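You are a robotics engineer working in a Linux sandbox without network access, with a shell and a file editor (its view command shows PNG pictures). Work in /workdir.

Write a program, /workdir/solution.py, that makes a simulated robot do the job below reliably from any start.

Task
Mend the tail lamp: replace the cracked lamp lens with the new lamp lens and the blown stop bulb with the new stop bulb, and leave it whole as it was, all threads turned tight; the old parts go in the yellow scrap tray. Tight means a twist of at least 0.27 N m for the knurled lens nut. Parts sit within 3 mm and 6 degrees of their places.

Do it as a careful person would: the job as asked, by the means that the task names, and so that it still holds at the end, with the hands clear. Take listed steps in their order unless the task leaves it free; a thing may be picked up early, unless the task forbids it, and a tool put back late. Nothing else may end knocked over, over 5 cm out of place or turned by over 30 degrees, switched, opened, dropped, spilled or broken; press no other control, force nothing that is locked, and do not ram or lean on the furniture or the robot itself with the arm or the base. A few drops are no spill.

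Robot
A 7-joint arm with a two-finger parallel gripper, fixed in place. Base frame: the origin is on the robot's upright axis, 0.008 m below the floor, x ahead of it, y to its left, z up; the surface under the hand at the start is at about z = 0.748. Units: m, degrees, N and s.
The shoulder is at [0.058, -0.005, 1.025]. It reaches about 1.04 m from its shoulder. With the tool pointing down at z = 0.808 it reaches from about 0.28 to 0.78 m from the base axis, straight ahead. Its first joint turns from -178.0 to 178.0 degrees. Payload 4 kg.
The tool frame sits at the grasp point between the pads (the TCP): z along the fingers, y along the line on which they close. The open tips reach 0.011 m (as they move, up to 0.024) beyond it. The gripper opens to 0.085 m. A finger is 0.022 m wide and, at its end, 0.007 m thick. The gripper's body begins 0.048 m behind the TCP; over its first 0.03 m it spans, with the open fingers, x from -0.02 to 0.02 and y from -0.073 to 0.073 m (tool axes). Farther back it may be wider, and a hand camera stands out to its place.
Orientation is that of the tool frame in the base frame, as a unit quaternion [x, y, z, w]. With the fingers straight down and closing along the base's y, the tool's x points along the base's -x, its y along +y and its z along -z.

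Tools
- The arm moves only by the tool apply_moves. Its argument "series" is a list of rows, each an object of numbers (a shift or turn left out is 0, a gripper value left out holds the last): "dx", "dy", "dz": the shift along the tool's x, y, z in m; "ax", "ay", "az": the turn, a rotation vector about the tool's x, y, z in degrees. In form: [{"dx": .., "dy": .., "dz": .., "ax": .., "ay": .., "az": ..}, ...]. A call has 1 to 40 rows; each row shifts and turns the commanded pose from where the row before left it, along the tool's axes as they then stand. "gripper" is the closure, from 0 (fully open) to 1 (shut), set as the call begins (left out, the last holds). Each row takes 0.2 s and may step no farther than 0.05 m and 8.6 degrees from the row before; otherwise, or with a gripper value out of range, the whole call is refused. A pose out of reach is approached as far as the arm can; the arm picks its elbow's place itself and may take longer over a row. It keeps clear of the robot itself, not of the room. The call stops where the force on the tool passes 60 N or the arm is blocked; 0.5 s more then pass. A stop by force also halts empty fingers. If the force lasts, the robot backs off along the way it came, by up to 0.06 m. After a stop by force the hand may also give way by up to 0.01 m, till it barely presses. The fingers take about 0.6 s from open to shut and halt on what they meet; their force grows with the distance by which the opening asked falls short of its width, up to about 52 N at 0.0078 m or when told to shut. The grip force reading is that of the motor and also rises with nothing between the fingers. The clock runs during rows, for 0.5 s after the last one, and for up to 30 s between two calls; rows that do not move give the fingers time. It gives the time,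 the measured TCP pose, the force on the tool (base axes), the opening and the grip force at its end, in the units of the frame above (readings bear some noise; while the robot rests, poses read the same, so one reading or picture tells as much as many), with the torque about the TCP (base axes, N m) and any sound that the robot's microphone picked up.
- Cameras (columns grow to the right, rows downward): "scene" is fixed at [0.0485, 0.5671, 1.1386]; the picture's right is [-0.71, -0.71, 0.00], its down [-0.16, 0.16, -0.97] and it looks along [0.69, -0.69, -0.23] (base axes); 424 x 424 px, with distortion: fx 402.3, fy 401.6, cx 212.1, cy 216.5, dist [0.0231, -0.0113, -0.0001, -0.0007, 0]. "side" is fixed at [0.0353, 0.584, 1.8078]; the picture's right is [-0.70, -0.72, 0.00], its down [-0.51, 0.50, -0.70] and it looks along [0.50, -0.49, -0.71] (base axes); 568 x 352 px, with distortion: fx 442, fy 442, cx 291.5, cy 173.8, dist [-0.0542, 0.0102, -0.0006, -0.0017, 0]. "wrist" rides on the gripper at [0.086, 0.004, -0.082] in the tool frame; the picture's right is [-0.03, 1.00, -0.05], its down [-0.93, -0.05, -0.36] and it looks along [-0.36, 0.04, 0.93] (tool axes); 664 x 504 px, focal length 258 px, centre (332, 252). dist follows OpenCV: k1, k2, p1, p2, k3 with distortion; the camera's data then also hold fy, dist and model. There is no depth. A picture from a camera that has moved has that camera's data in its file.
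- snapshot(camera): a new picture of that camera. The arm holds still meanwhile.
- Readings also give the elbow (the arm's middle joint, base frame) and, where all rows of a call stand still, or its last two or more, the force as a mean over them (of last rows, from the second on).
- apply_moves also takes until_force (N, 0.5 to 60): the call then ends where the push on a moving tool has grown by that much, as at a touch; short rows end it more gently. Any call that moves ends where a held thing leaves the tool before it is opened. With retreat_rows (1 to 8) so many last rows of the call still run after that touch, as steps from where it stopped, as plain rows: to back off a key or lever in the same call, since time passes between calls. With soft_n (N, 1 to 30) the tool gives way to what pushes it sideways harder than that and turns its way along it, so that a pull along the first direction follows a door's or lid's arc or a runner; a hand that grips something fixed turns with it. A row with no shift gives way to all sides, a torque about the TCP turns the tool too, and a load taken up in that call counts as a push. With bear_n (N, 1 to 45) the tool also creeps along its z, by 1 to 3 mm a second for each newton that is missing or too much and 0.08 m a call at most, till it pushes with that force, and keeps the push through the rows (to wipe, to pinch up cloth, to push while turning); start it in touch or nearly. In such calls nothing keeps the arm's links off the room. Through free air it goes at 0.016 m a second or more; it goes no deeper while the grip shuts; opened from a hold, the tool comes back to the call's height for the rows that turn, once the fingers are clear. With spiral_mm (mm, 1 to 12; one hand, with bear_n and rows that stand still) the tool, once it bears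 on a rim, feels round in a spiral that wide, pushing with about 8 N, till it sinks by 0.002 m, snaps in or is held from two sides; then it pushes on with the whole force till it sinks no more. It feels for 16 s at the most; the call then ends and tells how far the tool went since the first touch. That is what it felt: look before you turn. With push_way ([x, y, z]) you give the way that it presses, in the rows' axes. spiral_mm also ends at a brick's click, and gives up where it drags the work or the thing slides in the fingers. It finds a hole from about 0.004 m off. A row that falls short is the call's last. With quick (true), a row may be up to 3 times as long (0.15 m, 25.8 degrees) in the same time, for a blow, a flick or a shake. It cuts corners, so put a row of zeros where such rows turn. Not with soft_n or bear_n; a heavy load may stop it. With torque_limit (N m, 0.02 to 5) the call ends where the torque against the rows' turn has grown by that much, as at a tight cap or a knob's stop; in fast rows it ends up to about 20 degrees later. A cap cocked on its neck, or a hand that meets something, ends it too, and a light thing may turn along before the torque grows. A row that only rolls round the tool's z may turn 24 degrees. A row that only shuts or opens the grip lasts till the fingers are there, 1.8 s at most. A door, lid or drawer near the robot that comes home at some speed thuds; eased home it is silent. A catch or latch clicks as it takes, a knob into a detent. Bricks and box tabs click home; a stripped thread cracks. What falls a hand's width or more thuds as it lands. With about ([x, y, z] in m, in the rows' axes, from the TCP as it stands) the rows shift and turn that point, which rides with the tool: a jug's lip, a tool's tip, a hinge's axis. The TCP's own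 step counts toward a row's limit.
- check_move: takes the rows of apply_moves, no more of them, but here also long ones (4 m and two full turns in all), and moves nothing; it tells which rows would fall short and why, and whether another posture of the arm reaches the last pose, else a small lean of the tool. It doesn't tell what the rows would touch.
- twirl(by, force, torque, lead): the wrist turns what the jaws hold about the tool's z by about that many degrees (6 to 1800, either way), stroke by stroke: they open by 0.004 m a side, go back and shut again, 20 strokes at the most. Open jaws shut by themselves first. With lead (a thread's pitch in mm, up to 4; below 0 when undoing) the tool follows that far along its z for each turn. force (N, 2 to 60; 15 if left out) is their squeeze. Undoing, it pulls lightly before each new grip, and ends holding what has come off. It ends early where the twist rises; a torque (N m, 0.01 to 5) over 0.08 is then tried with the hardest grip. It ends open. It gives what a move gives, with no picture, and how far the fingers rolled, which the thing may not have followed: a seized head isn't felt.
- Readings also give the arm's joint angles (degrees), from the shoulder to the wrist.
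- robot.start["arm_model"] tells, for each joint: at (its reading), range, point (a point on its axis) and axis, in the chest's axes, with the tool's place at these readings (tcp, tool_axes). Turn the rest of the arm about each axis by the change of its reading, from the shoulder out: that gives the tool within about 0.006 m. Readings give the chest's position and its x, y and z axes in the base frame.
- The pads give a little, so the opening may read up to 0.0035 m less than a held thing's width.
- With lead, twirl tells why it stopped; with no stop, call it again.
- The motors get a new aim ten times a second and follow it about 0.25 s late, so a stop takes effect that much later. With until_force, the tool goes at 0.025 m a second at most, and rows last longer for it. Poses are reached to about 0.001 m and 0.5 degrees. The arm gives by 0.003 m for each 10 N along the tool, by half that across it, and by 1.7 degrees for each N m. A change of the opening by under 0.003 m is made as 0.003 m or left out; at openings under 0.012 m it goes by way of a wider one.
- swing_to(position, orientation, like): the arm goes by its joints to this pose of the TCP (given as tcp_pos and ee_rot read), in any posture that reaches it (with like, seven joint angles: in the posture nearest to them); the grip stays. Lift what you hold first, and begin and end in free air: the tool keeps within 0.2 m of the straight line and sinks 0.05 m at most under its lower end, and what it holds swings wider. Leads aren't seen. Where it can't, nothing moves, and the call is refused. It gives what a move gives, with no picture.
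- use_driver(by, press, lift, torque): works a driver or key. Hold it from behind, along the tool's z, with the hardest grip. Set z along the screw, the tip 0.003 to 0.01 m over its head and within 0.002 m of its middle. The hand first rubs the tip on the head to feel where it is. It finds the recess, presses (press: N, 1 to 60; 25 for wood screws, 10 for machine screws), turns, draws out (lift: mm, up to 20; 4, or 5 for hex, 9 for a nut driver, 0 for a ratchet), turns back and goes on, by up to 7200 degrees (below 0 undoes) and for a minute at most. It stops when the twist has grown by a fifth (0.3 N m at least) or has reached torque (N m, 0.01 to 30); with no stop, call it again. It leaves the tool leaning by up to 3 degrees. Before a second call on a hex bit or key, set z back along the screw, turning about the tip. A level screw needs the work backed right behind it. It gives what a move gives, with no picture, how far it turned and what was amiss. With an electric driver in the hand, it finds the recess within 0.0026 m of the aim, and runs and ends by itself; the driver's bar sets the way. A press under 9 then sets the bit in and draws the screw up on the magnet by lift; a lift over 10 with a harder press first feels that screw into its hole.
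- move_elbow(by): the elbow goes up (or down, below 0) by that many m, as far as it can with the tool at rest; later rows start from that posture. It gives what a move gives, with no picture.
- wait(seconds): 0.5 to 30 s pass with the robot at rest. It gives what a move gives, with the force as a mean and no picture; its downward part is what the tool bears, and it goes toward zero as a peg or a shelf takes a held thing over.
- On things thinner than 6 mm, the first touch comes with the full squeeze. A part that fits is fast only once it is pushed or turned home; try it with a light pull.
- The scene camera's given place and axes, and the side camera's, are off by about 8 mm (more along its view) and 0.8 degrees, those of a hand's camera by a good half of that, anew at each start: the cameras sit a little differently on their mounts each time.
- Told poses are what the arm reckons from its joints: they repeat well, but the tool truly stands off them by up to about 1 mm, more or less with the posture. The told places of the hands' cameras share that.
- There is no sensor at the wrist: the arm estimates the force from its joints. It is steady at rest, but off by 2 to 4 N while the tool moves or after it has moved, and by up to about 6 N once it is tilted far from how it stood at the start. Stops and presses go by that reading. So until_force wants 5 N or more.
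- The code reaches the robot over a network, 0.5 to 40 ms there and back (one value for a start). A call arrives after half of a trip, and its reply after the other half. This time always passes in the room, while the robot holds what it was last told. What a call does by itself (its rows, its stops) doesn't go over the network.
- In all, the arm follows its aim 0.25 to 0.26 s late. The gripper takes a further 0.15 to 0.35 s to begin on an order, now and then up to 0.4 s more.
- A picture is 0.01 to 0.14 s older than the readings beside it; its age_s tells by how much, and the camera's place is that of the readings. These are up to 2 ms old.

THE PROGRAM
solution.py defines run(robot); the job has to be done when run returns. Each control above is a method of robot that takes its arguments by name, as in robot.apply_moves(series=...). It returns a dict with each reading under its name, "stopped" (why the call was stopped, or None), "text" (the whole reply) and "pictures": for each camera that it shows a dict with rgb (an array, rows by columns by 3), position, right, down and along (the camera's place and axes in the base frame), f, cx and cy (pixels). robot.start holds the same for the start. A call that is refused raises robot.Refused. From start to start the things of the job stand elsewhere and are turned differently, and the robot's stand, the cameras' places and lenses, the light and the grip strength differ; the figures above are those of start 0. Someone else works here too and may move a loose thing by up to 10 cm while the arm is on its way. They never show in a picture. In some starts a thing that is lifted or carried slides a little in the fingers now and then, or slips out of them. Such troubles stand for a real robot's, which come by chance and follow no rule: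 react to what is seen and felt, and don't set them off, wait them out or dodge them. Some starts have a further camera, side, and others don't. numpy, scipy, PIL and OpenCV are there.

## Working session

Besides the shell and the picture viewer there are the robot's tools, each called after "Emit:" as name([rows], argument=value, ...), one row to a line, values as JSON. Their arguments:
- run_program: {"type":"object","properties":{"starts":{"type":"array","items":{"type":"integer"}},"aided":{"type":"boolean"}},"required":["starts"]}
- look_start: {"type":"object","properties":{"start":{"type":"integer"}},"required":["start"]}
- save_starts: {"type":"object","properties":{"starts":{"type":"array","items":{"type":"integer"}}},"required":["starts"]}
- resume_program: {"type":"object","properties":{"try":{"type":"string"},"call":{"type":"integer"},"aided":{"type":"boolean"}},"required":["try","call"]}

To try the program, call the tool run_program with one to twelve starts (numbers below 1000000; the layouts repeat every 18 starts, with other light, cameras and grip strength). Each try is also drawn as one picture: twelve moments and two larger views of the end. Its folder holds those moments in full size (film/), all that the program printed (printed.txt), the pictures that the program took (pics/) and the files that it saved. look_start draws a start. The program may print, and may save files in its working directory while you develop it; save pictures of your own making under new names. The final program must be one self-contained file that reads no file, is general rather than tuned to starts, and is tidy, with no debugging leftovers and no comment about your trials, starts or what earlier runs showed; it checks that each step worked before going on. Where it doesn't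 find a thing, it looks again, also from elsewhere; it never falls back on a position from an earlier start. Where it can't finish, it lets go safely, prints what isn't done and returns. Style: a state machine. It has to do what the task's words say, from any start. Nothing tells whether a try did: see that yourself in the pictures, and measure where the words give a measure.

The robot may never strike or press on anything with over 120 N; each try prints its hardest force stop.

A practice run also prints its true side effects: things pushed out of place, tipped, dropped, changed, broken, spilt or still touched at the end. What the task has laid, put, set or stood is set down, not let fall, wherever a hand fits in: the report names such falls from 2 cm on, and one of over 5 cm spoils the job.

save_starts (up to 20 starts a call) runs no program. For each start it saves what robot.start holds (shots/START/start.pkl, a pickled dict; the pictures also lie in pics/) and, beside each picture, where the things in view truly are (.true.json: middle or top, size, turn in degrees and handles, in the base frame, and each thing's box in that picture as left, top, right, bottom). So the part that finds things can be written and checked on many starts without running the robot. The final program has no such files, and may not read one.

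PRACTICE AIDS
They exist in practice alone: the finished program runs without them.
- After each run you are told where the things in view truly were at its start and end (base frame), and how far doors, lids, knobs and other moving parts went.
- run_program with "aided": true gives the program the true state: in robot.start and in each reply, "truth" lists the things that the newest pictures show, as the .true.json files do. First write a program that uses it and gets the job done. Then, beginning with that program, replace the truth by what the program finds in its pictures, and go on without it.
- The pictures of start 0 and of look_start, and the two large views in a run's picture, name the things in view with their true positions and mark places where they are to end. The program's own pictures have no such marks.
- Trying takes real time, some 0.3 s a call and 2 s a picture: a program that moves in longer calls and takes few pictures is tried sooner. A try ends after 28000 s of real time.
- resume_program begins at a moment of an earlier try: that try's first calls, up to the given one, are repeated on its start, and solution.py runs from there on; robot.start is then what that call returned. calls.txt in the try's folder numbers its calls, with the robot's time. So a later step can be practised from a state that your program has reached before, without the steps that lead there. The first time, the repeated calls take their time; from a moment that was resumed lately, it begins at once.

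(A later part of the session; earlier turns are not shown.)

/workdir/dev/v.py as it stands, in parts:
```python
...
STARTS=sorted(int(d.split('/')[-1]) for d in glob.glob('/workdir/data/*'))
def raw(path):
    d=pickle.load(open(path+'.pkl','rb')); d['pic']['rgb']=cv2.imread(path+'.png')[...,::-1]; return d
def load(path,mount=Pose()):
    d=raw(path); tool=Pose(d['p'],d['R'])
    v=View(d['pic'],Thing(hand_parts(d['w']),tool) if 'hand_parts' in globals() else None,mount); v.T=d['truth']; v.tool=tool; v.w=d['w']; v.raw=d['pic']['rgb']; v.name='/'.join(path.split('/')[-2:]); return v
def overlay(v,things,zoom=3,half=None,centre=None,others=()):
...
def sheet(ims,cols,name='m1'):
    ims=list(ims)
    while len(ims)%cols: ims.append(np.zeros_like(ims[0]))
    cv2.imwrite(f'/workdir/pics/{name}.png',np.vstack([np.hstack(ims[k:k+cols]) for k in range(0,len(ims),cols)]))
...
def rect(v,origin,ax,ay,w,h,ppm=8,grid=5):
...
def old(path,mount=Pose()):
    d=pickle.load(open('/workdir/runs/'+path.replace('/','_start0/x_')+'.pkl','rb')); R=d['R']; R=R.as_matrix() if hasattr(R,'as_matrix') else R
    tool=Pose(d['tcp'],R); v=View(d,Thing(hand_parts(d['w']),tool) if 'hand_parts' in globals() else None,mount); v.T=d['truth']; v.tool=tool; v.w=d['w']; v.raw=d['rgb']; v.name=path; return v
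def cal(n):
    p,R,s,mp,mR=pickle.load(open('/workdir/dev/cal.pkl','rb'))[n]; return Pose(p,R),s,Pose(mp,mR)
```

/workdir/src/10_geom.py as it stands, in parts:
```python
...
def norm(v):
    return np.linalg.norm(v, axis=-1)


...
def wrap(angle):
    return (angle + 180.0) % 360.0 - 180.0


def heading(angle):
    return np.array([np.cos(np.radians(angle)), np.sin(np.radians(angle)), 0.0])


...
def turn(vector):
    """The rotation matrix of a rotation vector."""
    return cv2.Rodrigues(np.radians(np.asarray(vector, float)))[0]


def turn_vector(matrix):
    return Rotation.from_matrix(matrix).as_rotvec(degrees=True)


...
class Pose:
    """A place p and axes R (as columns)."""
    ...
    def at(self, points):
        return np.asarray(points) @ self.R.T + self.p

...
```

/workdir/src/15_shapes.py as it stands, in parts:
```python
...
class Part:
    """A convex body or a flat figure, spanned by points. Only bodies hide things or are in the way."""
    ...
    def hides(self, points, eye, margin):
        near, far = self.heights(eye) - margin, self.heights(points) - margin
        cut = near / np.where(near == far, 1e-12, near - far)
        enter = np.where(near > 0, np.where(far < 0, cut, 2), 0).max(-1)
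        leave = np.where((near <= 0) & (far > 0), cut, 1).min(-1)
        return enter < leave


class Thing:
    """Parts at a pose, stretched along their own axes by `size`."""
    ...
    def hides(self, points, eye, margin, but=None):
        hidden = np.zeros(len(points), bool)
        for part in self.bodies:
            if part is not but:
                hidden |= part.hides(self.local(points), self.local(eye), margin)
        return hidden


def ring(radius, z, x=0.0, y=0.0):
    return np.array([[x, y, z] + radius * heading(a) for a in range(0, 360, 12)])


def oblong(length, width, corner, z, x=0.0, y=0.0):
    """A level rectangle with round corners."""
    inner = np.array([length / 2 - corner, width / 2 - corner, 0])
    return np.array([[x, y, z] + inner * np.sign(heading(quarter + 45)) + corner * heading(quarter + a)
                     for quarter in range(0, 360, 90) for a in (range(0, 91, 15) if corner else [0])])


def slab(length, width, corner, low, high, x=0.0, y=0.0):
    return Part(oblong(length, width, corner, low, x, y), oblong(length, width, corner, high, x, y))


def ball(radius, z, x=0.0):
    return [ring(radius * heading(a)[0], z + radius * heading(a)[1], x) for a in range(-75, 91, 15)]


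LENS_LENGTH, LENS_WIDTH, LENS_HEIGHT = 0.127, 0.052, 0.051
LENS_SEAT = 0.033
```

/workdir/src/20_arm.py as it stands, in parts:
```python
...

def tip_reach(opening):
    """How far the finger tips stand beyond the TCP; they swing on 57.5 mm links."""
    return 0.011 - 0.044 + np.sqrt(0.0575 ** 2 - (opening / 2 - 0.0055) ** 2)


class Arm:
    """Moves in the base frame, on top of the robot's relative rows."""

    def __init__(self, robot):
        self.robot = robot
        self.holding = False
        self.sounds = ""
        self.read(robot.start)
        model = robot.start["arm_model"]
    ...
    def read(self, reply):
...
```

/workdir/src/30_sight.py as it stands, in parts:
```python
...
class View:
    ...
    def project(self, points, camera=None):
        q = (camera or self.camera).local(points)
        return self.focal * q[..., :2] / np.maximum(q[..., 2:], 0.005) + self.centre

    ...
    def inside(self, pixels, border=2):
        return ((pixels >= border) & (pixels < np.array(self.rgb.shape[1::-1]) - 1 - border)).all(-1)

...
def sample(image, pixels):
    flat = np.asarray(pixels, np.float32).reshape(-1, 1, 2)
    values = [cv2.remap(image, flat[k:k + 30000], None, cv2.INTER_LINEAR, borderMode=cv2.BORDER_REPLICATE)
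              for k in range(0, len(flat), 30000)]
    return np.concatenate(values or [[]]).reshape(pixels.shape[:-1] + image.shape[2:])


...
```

View /workdir/pics/m1.png

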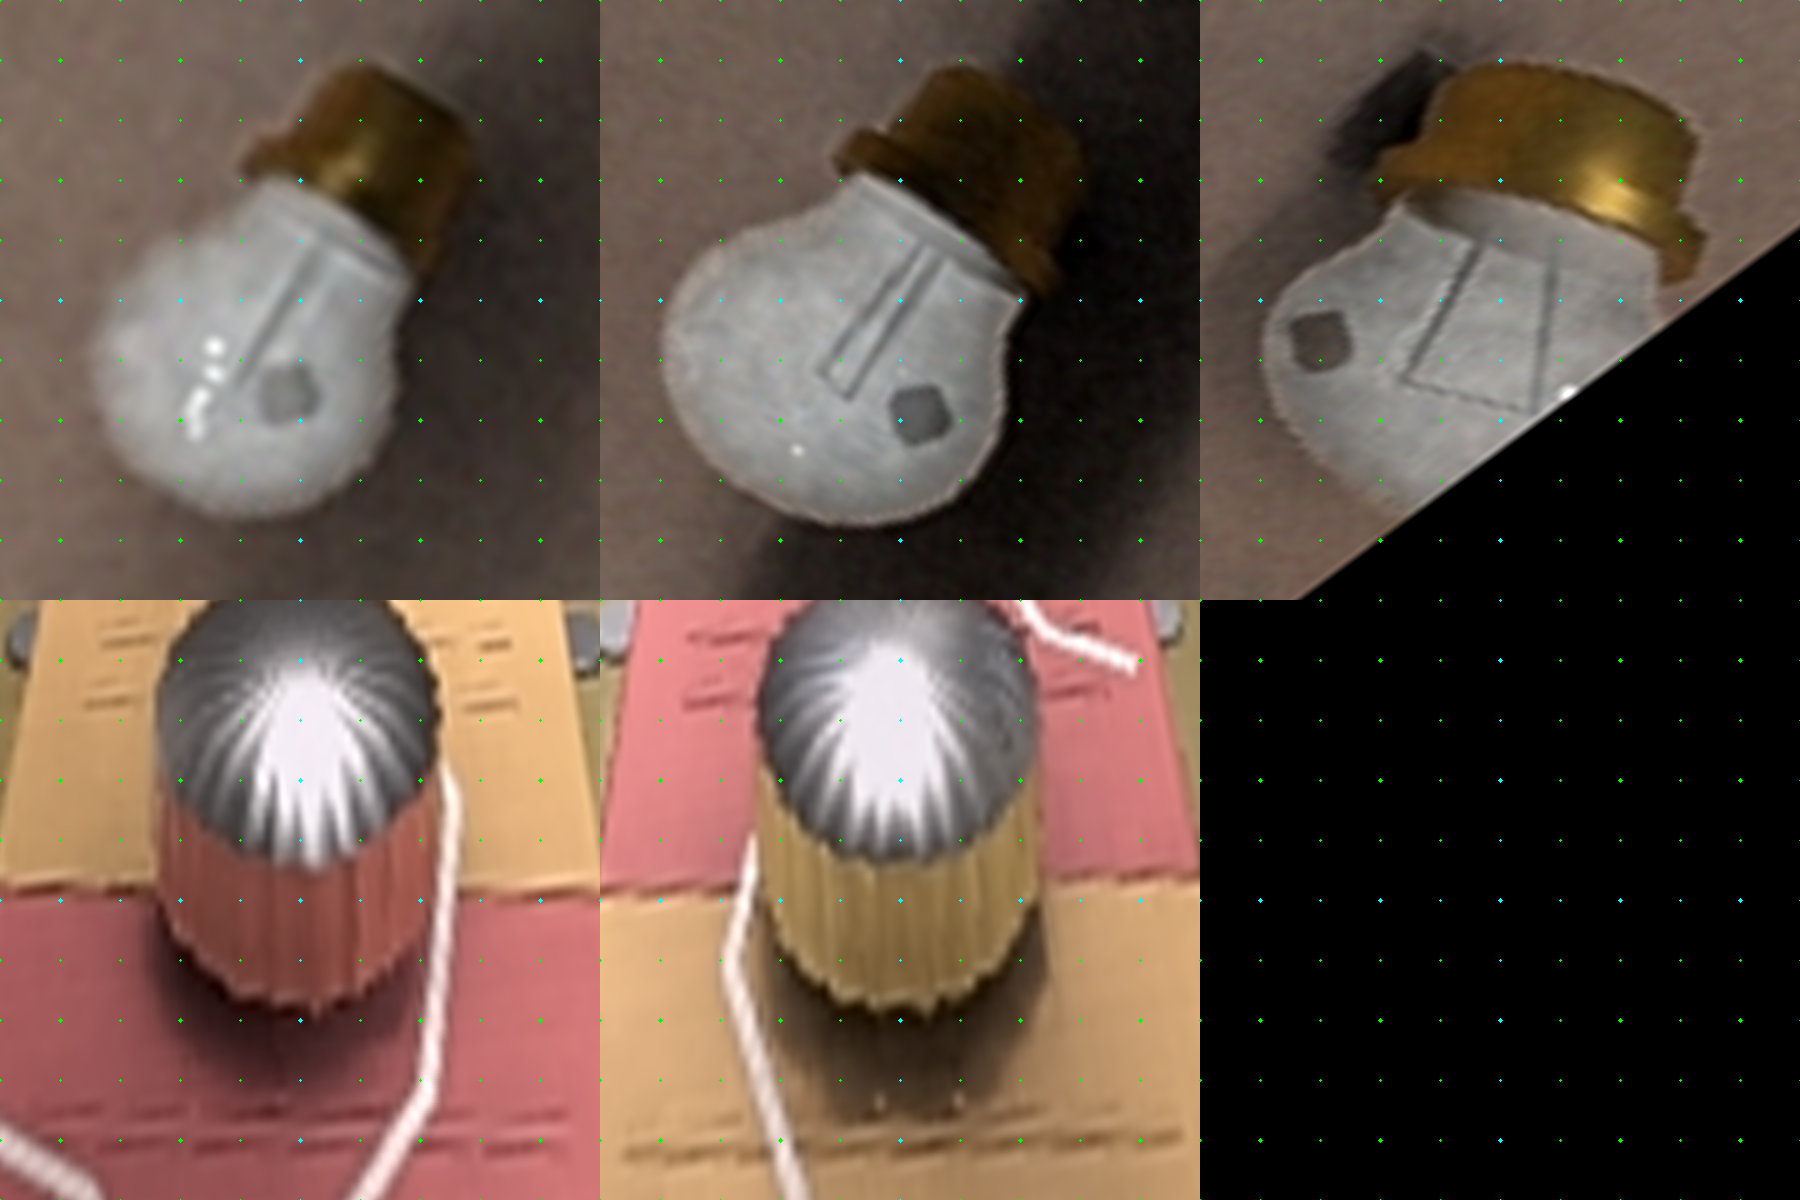

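```bash
cd /workdir && python - <<'E'
s=open('src/15_shapes.py').read()
s=s[:s.index('LENS_LENGTH, LENS_WIDTH')]+'''def drum(radius, low, high, x=0.0):
    return Part(ring(radius, low, x), ring(radius, high, x))


# A lens stands on its open rim, red half toward -x. So does the lamp, its origin on the table.
LENS_LENGTH, LENS_WIDTH, LENS_HEIGHT = 0.1272, 0.0519, 0.051
LENS_PLAN = (LENS_LENGTH, LENS_WIDTH, 0.013)
LENS_SEAT = 0.033
LENS_TOP = LENS_SEAT + LENS_HEIGHT
STUD_TOP = 0.093
SOCKET_X, SOCKET_TOP, GLOBE_SEAT = 0.0346, 0.049, 0.066
NUT_RADIUS, NUT_RIM, NUT_HEIGHT = 0.0118, 0.0156, 0.0187
GLOBE_RADIUS, BULB_FOOT, BULB_SAG = 0.012, -0.027, 9.0
TRAY_LENGTH, TRAY_WIDTH, TRAY_HEIGHT, TRAY_FLOOR = 0.2, 0.163, 0.031, 0.0045


def lens_parts(z=0.0):
    seam = [[0, side * LENS_WIDTH / 2, z + LENS_HEIGHT] for side in (-1, 1)]
    return [slab(*LENS_PLAN, z, z + LENS_HEIGHT), Part(oblong(*LENS_PLAN, z + LENS_HEIGHT)), Part(seam)]


def nut_parts(z=0.0):
    dome = ring(NUT_RADIUS, z + NUT_RIM), ring(0.005, z + NUT_HEIGHT)
    return [drum(NUT_RADIUS, z + 0.003, z + NUT_RIM), Part(*dome)]


LENS = lens_parts() + [Part(ring(0.004, LENS_HEIGHT))]
NUT = nut_parts()
BULB = [Part(*ball(GLOBE_RADIUS, 0), ring(0.0075, -0.011)), drum(0.0073, -0.015, -0.011),
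        drum(0.0095, -0.017, -0.015), Part(ring(0.006, BULB_FOOT), ring(0.0073, -0.025), ring(0.0073, -0.017))]
BOARD = [slab(0.191, 0.094, 0, 0, 0.016), slab(0.139, 0.0635, 0.016, 0.016, 0.030),
         Part(oblong(0.132, 0.056, 0.014, LENS_SEAT)),
         *(Part(ring(0.0042, 0.0193, x, y)) for x in (-0.0868, 0.0868) for y in (-0.0385, 0.0385))]
SHUT_LAMP = BOARD + lens_parts(LENS_SEAT) + nut_parts(LENS_TOP)
OPEN_LAMP = BOARD + [slab(0.117, 0.042, 0.008, LENS_SEAT, 0.038), drum(0.004, 0.038, 0.079), drum(0.003, 0.079, STUD_TOP),
                     drum(0.0095, 0.038, SOCKET_TOP, -SOCKET_X), drum(0.0095, 0.038, SOCKET_TOP + 0.002, SOCKET_X),
                     Part(*ball(GLOBE_RADIUS, GLOBE_SEAT, SOCKET_X))]
TRAY = [slab(TRAY_LENGTH, TRAY_WIDTH, 0.01, 0, TRAY_HEIGHT), Part(oblong(TRAY_LENGTH, TRAY_WIDTH, 0.01, TRAY_HEIGHT)),
        Part(oblong(TRAY_LENGTH - 0.009, TRAY_WIDTH - 0.009, 0.006, TRAY_HEIGHT))]


def tip_reach(opening):
    """How far the finger tips stand beyond the TCP; they swing on 57.5 mm links."""
    return 0.011 - 0.044 + np.sqrt(0.0575 ** 2 - (opening / 2 - 0.0055) ** 2)


def hand_parts(opening):
    """Pads, fingers, links and wrist in the tool's frame."""
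    y, z = opening / 2, tip_reach(opening)
    profiles = [(0.011, [(y, z), (y + 0.0075, z), (y, z - 0.04), (y + 0.0075, z - 0.04)]),
                (0.012, [(y + 0.0075, z - 0.018), (y + 0.014, z - 0.02), (y + 0.031, z - 0.048), (y + 0.003, z - 0.048)]),
                (0.0195, [(y + 0.001, z - 0.041), (y + 0.011, z - 0.039), (y + 0.031, z - 0.05), (0.052 + y / 2, -0.075),
                          (0.04, -0.09), (0.007, -0.077)])]
    return [drum(0.04, -0.3, -0.075)] + [Part([[x, side * y, z] for x in (-half, half) for y, z in profile])
                                         for half, profile in profiles for side in (-1, 1)]


'''
open('src/15_shapes.py','w').write(s)
s=open('src/20_arm.py').read()
a=s.index('def tip_reach'); b=s.index('class Arm')
open('src/20_arm.py','w').write(s[:a]+s[b:])
E
cat > dev/t2.py <<'E'
exec(open('dev/v.py').read())
P,s,m=cal(0)
ims=[]
for nm in ('004/g0','004/g20','004/g40','005/c1'):
    v=old(nm,m); h=v.hand; v.hand=None; v.raw=(255*(v.raw/255)**.5).astype(np.uint8); h.parts=h.parts[1:]; ims.append(overlay(v,[h],480,200,(332,380)))
for nm in ('005/c3','005/c4','007/e1','006/d5'):
    v=old(nm,m); ims.append(overlay(v,[Thing(OPEN_LAMP,P,s)],480))
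b=np.array([0.535,-0.002,0.759]); hd=-139+60
def lying(p,hd): return Pose(p,turn(hd*Z)@turn(-(90-BULB_SAG)*Y))
vs=[old(nm,m) for nm in ('003/bulb0','003/bulb1','007/e2','007/e3')]
t,_=fit(Thing(BULB,lying(b-.0075*heading(hd)+.001*Z,hd),s),vs,[.003,.003,.001,3,3,10],4); print(t.pose.p,t.pose.z,t.support)
ims+=[overlay(v,[t],480) for v in vs]
sheet(ims,4)
E
python dev/t2.py
```

```text
[0.5332 0.0058 0.7608] [-0.1967  0.9634  0.1822] 0.6220878165865619
```

View /workdir/pics/m1.png

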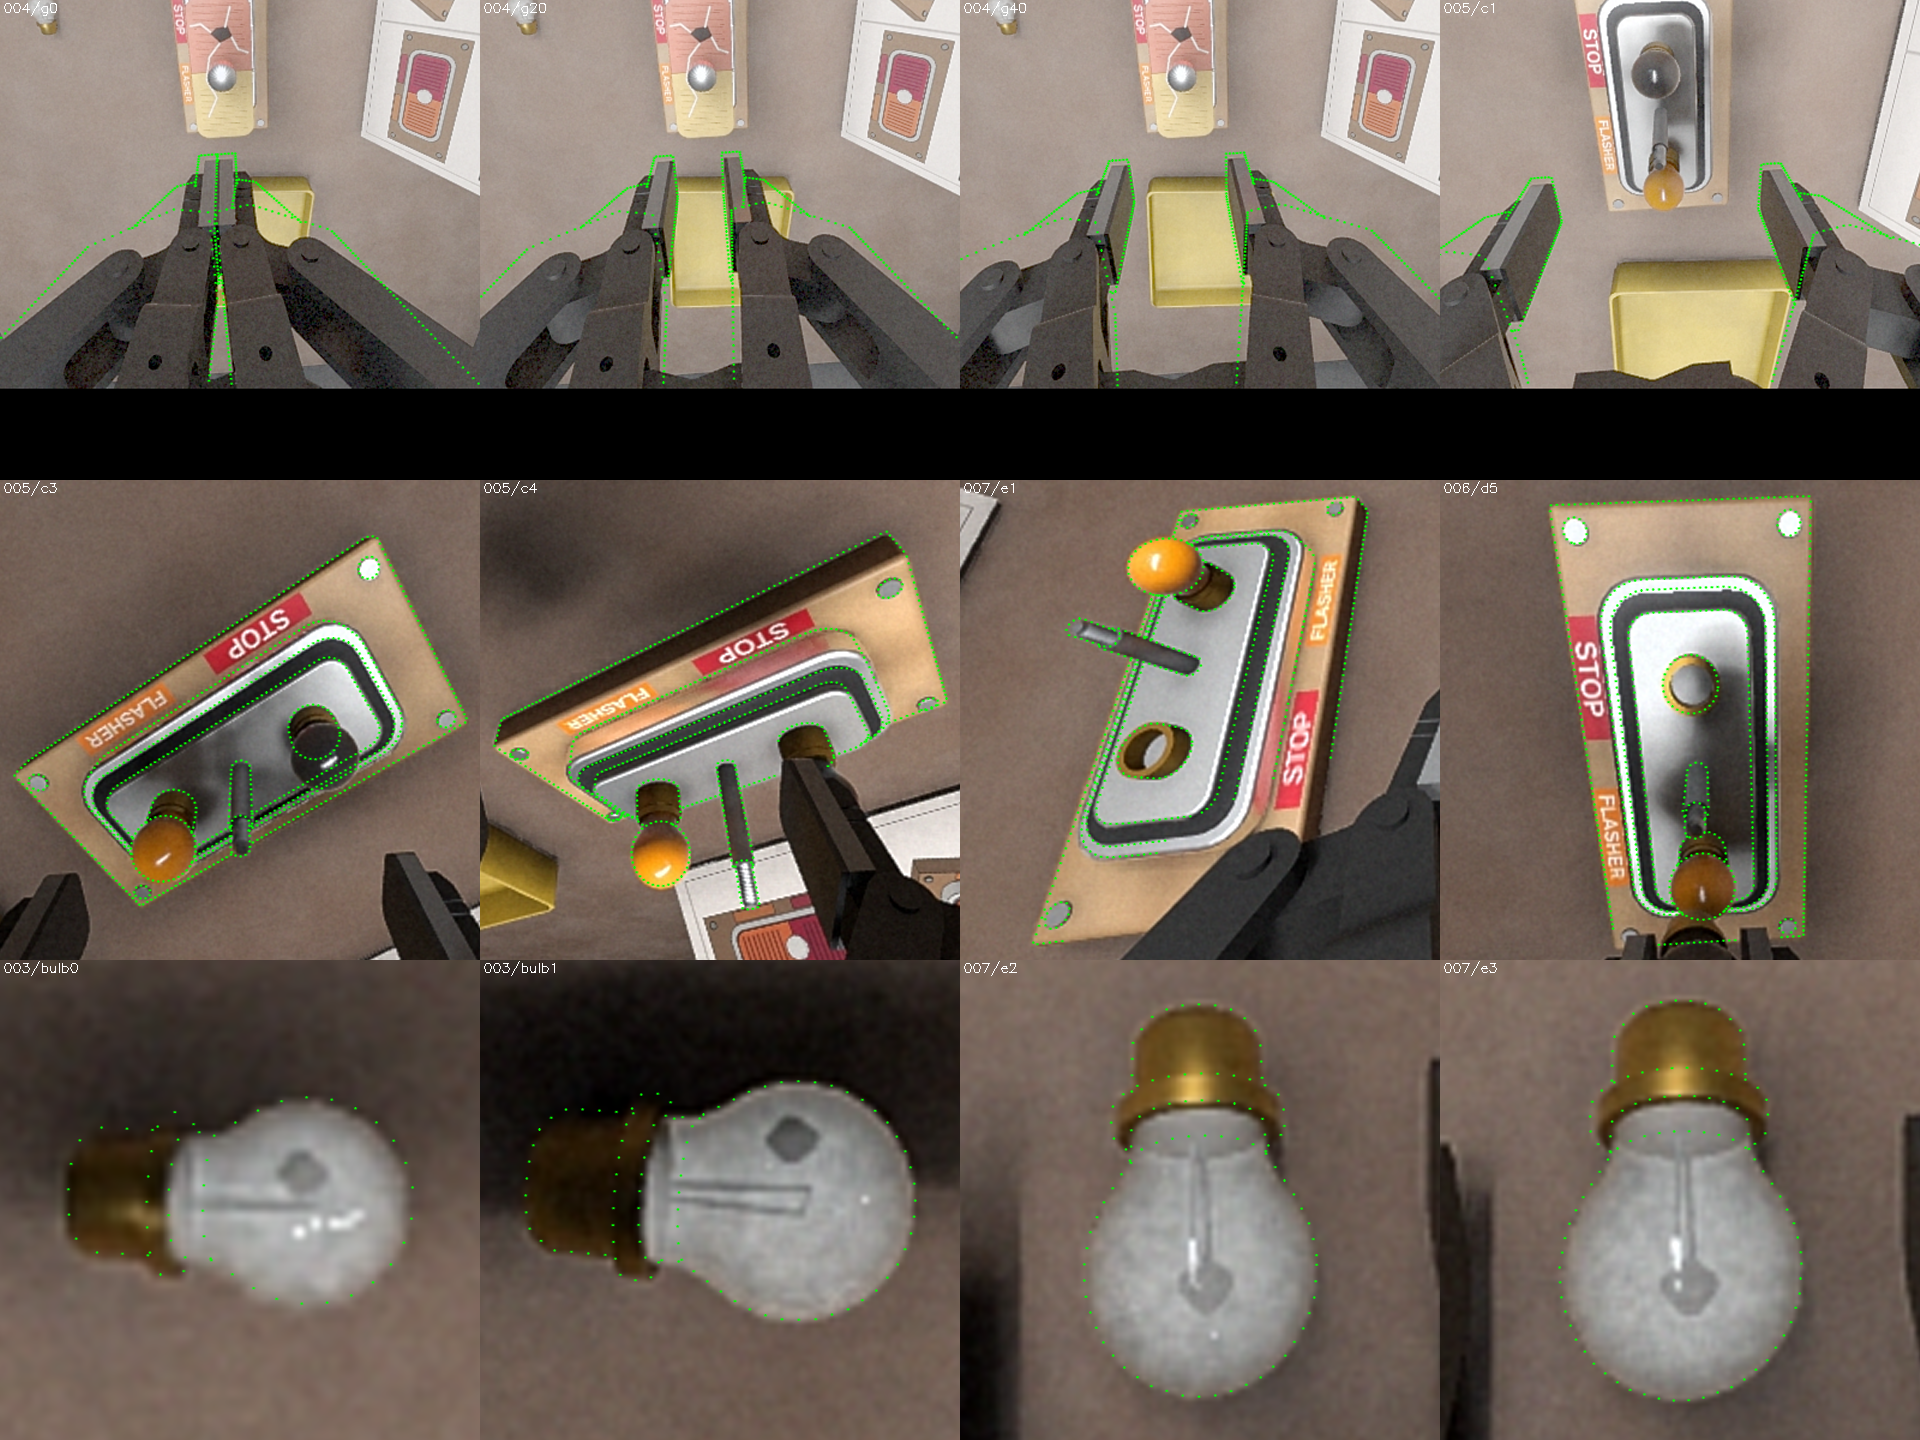

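```bash
cd /workdir && cat > dev/t2.py <<'E'
exec(open('dev/v.py').read())
P,s,m=cal(0)
ims=[]
for nm,x in (('004/g30',.0175),('004/g30',.0135),('004/g30',.0075)):
    v=old(nm,m); v.raw=(255*(v.raw/255)**.5).astype(np.uint8); ims.append(rect(v,v.tool.at([x,.04,-.03]),v.tool.y,v.tool.z,120,120,5)); print(v.w)
out={'lens':[],'tray':[],'bulb':[]}
def lying(p,hd): return Pose(p,turn(hd*Z)@turn(-(90-BULB_SAG)*Y))
for n in STARTS:
    P,s,m=cal(n)
    vs=[load(f'data/{n}/x_{k}',m) for k in ('l0','l1')]; T=vs[0].T; t=T['new lamp lens']
    L=Pose([*t['centre'][:2],P.p[2]],turn(t['yaw']*Z)); f,_=fit(Thing(LENS,L,s),vs,[.005,.005,.003,0,0,5],4)
    out['lens'].append([*(f.pose.p-L.p)*1000,turn_vector(f.pose.R@L.R.T)[2],f.support])
    if n==9: ims.append(overlay(vs[1],[f],600))
    vs=[load(f'data/{n}/x_{k}',m) for k in ('t0','t1')]; t=vs[1].T['yellow scrap tray']
    L=Pose([*t['centre'][:2],P.p[2]],turn(t['yaw']*Z)); f,_=fit(Thing(TRAY,L),vs,[.005,.005,0,0,0,5,0,.1,.1,.05],10)
    out['tray'].append([*(f.pose.p-L.p)*1000,turn_vector(f.pose.R@L.R.T)[2],*(f.size*[200,163,31]-np.array(t['size'])*1000),f.support])
    if n in(9,4): ims.append(overlay(vs[1],[f],600))
for k,o in out.items(): print(k,np.median(o,0).round(2),np.min(o,0).round(2),np.max(o,0).round(2))
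sheet(ims,3)
E
python dev/t2.py
```

```text
0.0304
0.0304
0.0304
lens [-0.08 -0.05 -0.07  0.1   0.82] [-0.78 -1.75 -1.3  -0.39  0.67] [0.83 1.59 1.01 0.47 0.88]
tray [ 0.15 -0.34  0.   -0.01 -2.49 -4.49  0.29  0.69] [ -1.55  -1.82   0.    -0.62 -20.92  -7.6   -5.18   0.57] [1.57 3.14 0.   0.49 1.58 1.1  9.37 0.72]
numpy/_core/fromnumeric.py:3860: RuntimeWarning: Mean of empty slice.
  return _methods._mean(a, axis=axis, dtype=dtype,
numpy/_core/_methods.py:144: RuntimeWarning: invalid value encountered in scalar divide
  ret = ret.dtype.type(ret / rcount)
Traceback (most recent call last):
  File "/workdir/dev/t2.py", line 18, in <module>
    for k,o in out.items(): print(k,np.median(o,0).round(2),np.min(o,0).round(2),np.max(o,0).round(2))
                                                            ~~~~~~^^^^^
ValueError: zero-size array to reduction operation minimum which has no identity
```

View /workdir/pics/m1.png

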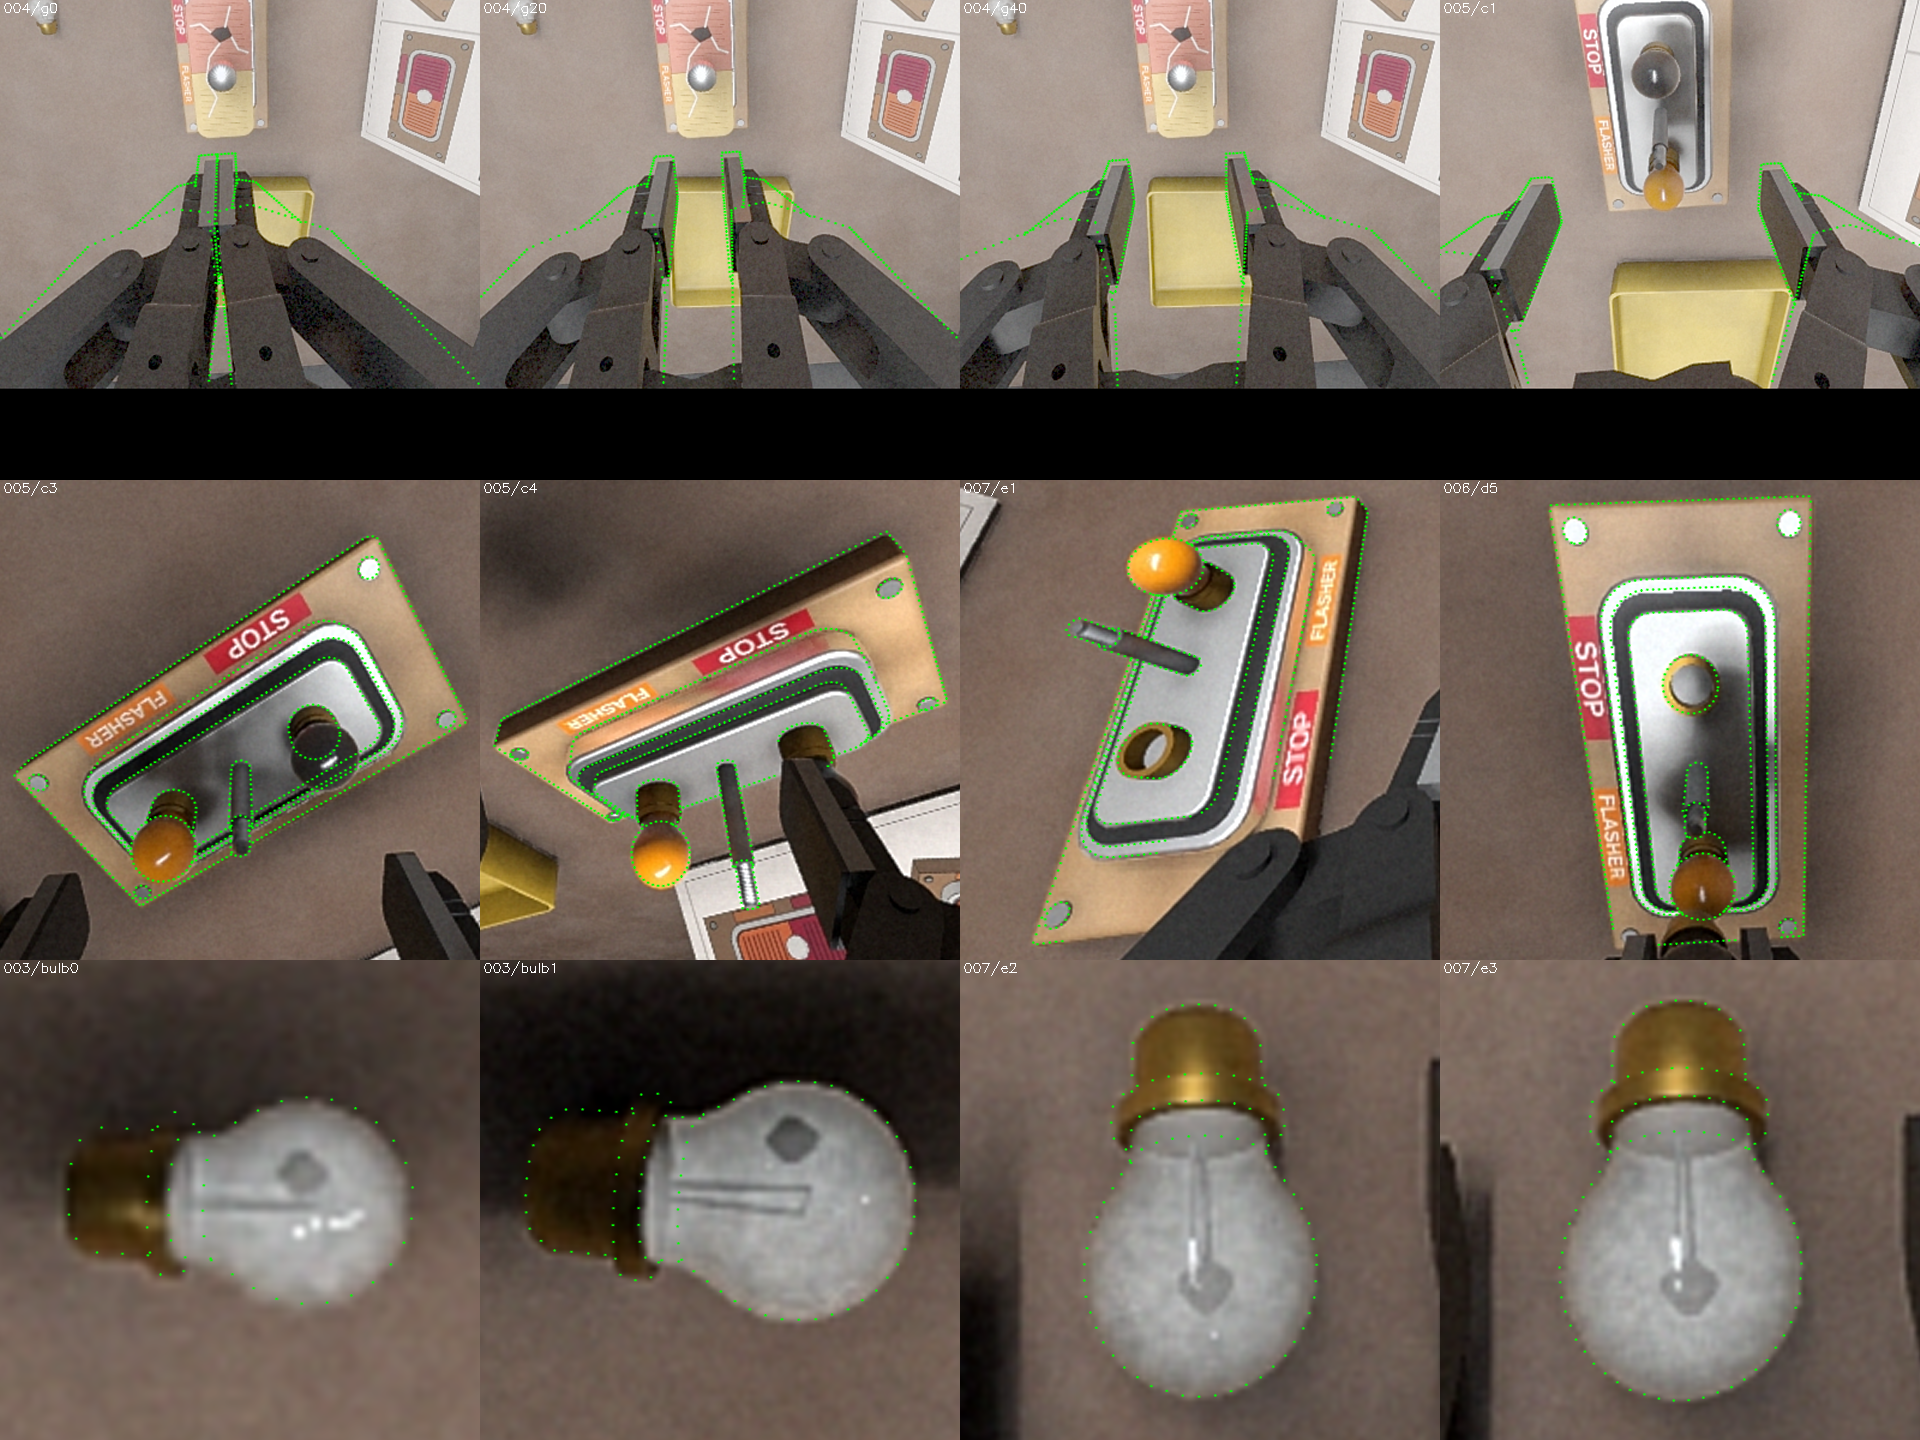

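```bash
cd /workdir && sed -i "s/,'bulb':\[\]//" dev/t2.py && rm pics/m1.png && python dev/t2.py | tail -2
```

```text
lens [-0.08 -0.05 -0.07  0.1   0.82] [-0.78 -1.75 -1.3  -0.39  0.67] [0.83 1.59 1.01 0.47 0.88]
tray [ 0.15 -0.34  0.   -0.01 -2.49 -4.49  0.29  0.69] [ -1.55  -1.82   0.    -0.62 -20.92  -7.6   -5.18   0.57] [1.57 3.14 0.   0.49 1.58 1.1  9.37 0.72]
```

View /workdir/pics/m1.png

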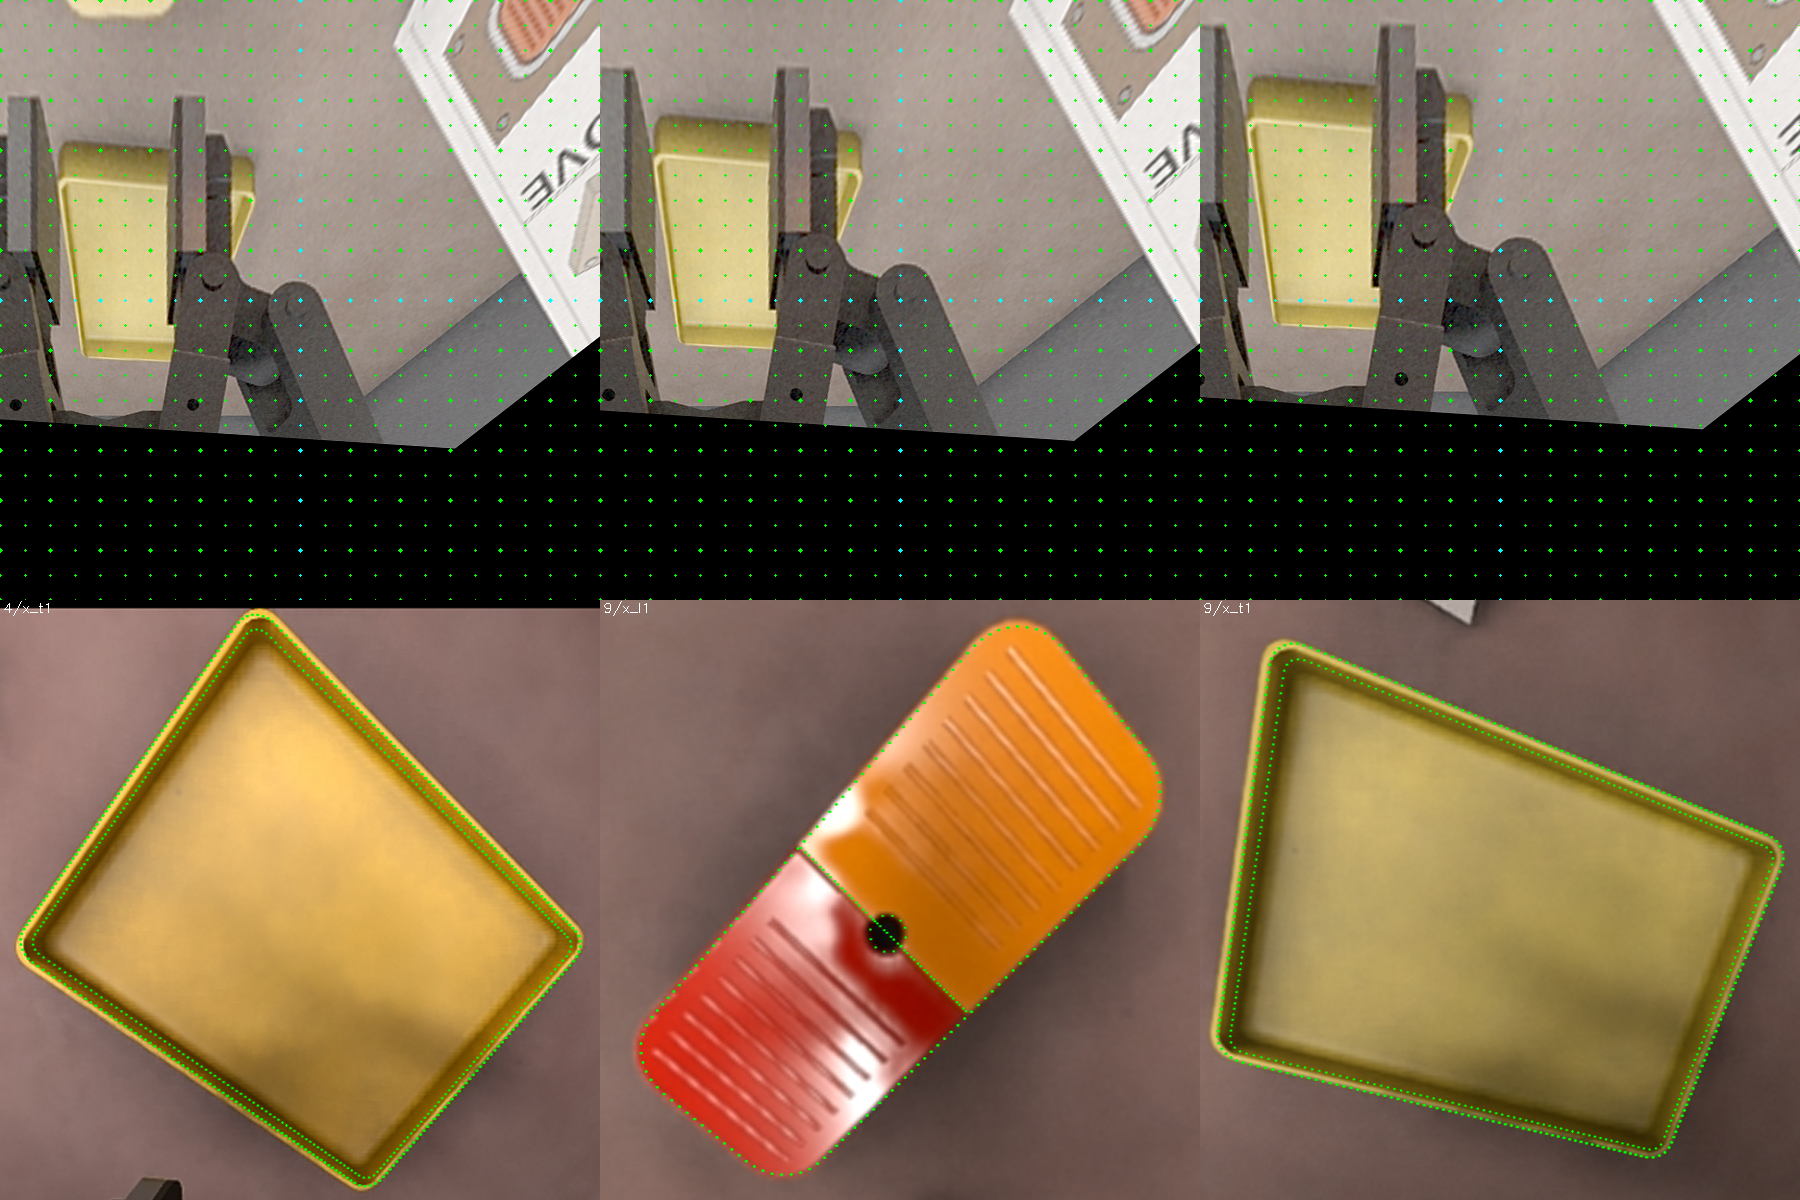

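```bash
cd /workdir && python - <<'E'
s=open('src/15_shapes.py').read()
a=s.index('    profiles = [(0.011'); b=s.index('    return [drum(0.04')
s=s[:a]+'''    profiles = [(0.011, [(y, z), (y + 0.007, z), (y + 0.007, z - 0.04), (y, z - 0.04)]),
                (0.008, [(y + 0.007, z - 0.007), (y + 0.013, z - 0.01), (y + 0.013, z - 0.048), (y, z - 0.048)]),
                (0.0185, [(y + 0.001, z - 0.044), (y + 0.012, z - 0.044), (0.02, -0.08), (0.006, -0.075)]),
                (0.014, [(y + 0.01, z - 0.044), (y + 0.031, z - 0.046), (0.068, -0.068), (0.01, -0.09)])]
'''+s[b:]
s=s.replace("Part(ring(0.004, LENS_HEIGHT))","Part(ring(0.0044, LENS_HEIGHT))")
a=s.index('TRAY = ['); b=s.index('def tip_reach')
s=s[:a]+'TRAY = [slab(TRAY_LENGTH, TRAY_WIDTH, 0.008, 0, TRAY_HEIGHT)]\n\n\n'+s[b:]
open('src/15_shapes.py','w').write(s)
E
cat > dev/t2.py <<'E'
exec(open('dev/v.py').read())
import collections
D=collections.defaultdict(list)
for n in STARTS:
    P,s,m=cal(n); T=raw(f'data/{n}/x_t1')['truth']; t=T['new lamp lens']; L=Pose([*t['centre'][:2],P.p[2]],turn(t['yaw']*Z))
    pts=dict(table=P.at([.2,-.2,0]),oldred=P.at([-.048,-.01,.084]),oldamb=P.at([.04,.01,.084]),newred=L.at([-.035,0,.051]),newamb=L.at([.035,0,.051]),tray=np.array(T['yellow scrap tray']['centre']),glass=np.array(T['new stop bulb']['centre']),nut=P.at([0,0,.1]),board=P.at([.083,0,.016]))
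    for k in ('o0','o1','o2'):
        v=load(f'data/{n}/x_{k}',m)
        for name,p in pts.items():
            px=v.project(p+ring(.003 if name=='glass' else .007,0))
            if v.inside(px).all() and not v.hand.hides(p[None],v.camera.p,.005)[0]:
                c=np.median(sample(v.rgb,px),0); h=cv2.cvtColor(c[None,None],cv2.COLOR_RGB2HSV)[0,0]; D[name].append([wrap(h[0]),h[1],h[2]])
for k,o in D.items(): print(k.ljust(8),*[np.percentile(np.array(o)[:,j],[0,10,50,90,100]).round(2) for j in range(3)])
def bare(v):
    L=np.log(cv2.GaussianBlur(v.rgb,(0,0),1.2)+25)
    g=np.hypot(norm(cv2.Sobel(L,-1,1,0)),norm(cv2.Sobel(L,-1,0,1)))/8
    return g
ims=[]
for n,k in ((1,'o1'),(0,'o1'),(6,'b0'),(8,'o0'),(11,'o1'),(12,'b1'),(21,'o0'),(2,'b1'),(7,'b0')):
    g=bare(load(f'data/{n}/x_{k}')); ims.append(cv2.applyColorMap((g/.06*255).clip(0,255).astype(np.uint8),cv2.COLORMAP_JET)[::,::])
sheet([cv2.resize(i,None,fx=.8,fy=.8) for i in ims],3)
E
python dev/t2.py
```

```text
table    [ 8.34 11.99 23.48 34.19 54.12] [0.23 0.24 0.32 0.41 0.44] [ 83.6  100.39 122.92 154.01 165.98]
oldred   [-19.03  -6.32   3.89  16.32  18.32] [0.18 0.29 0.39 0.48 0.52] [206.14 226.03 250.04 253.45 254.01]
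oldamb   [33.07 36.05 47.64 58.81 60.18] [0.2  0.27 0.39 0.48 0.54] [208.3  232.29 251.26 253.92 254.67]
newred   [-12.45  -8.85  -3.4    9.55  11.68] [0.18 0.78 0.85 0.94 0.97] [180.13 191.6  222.65 248.2  250.02]
newamb   [15.97 23.13 33.11 38.4  41.55] [0.55 0.66 0.78 0.9  0.94] [206.43 230.44 249.2  253.46 254.34]
tray     [37.15 39.01 46.   49.71 54.5 ] [0.45 0.52 0.61 0.7  0.8 ] [184.74 200.44 220.14 251.56 254.63]
glass    [-154.09    1.79   36.96   91.44  104.15] [0.01 0.04 0.08 0.14 0.17] [131.98 150.56 169.44 196.31 214.16]
nut      [-149.58 -112.29   14.94   99.88  145.78] [0.   0.01 0.06 0.09 0.2 ] [134.6  151.38 197.94 231.75 247.51]
board    [13.27 24.92 39.65 51.61 59.  ] [0.18 0.27 0.39 0.46 0.51] [133.51 147.27 196.55 252.64 253.81]
```

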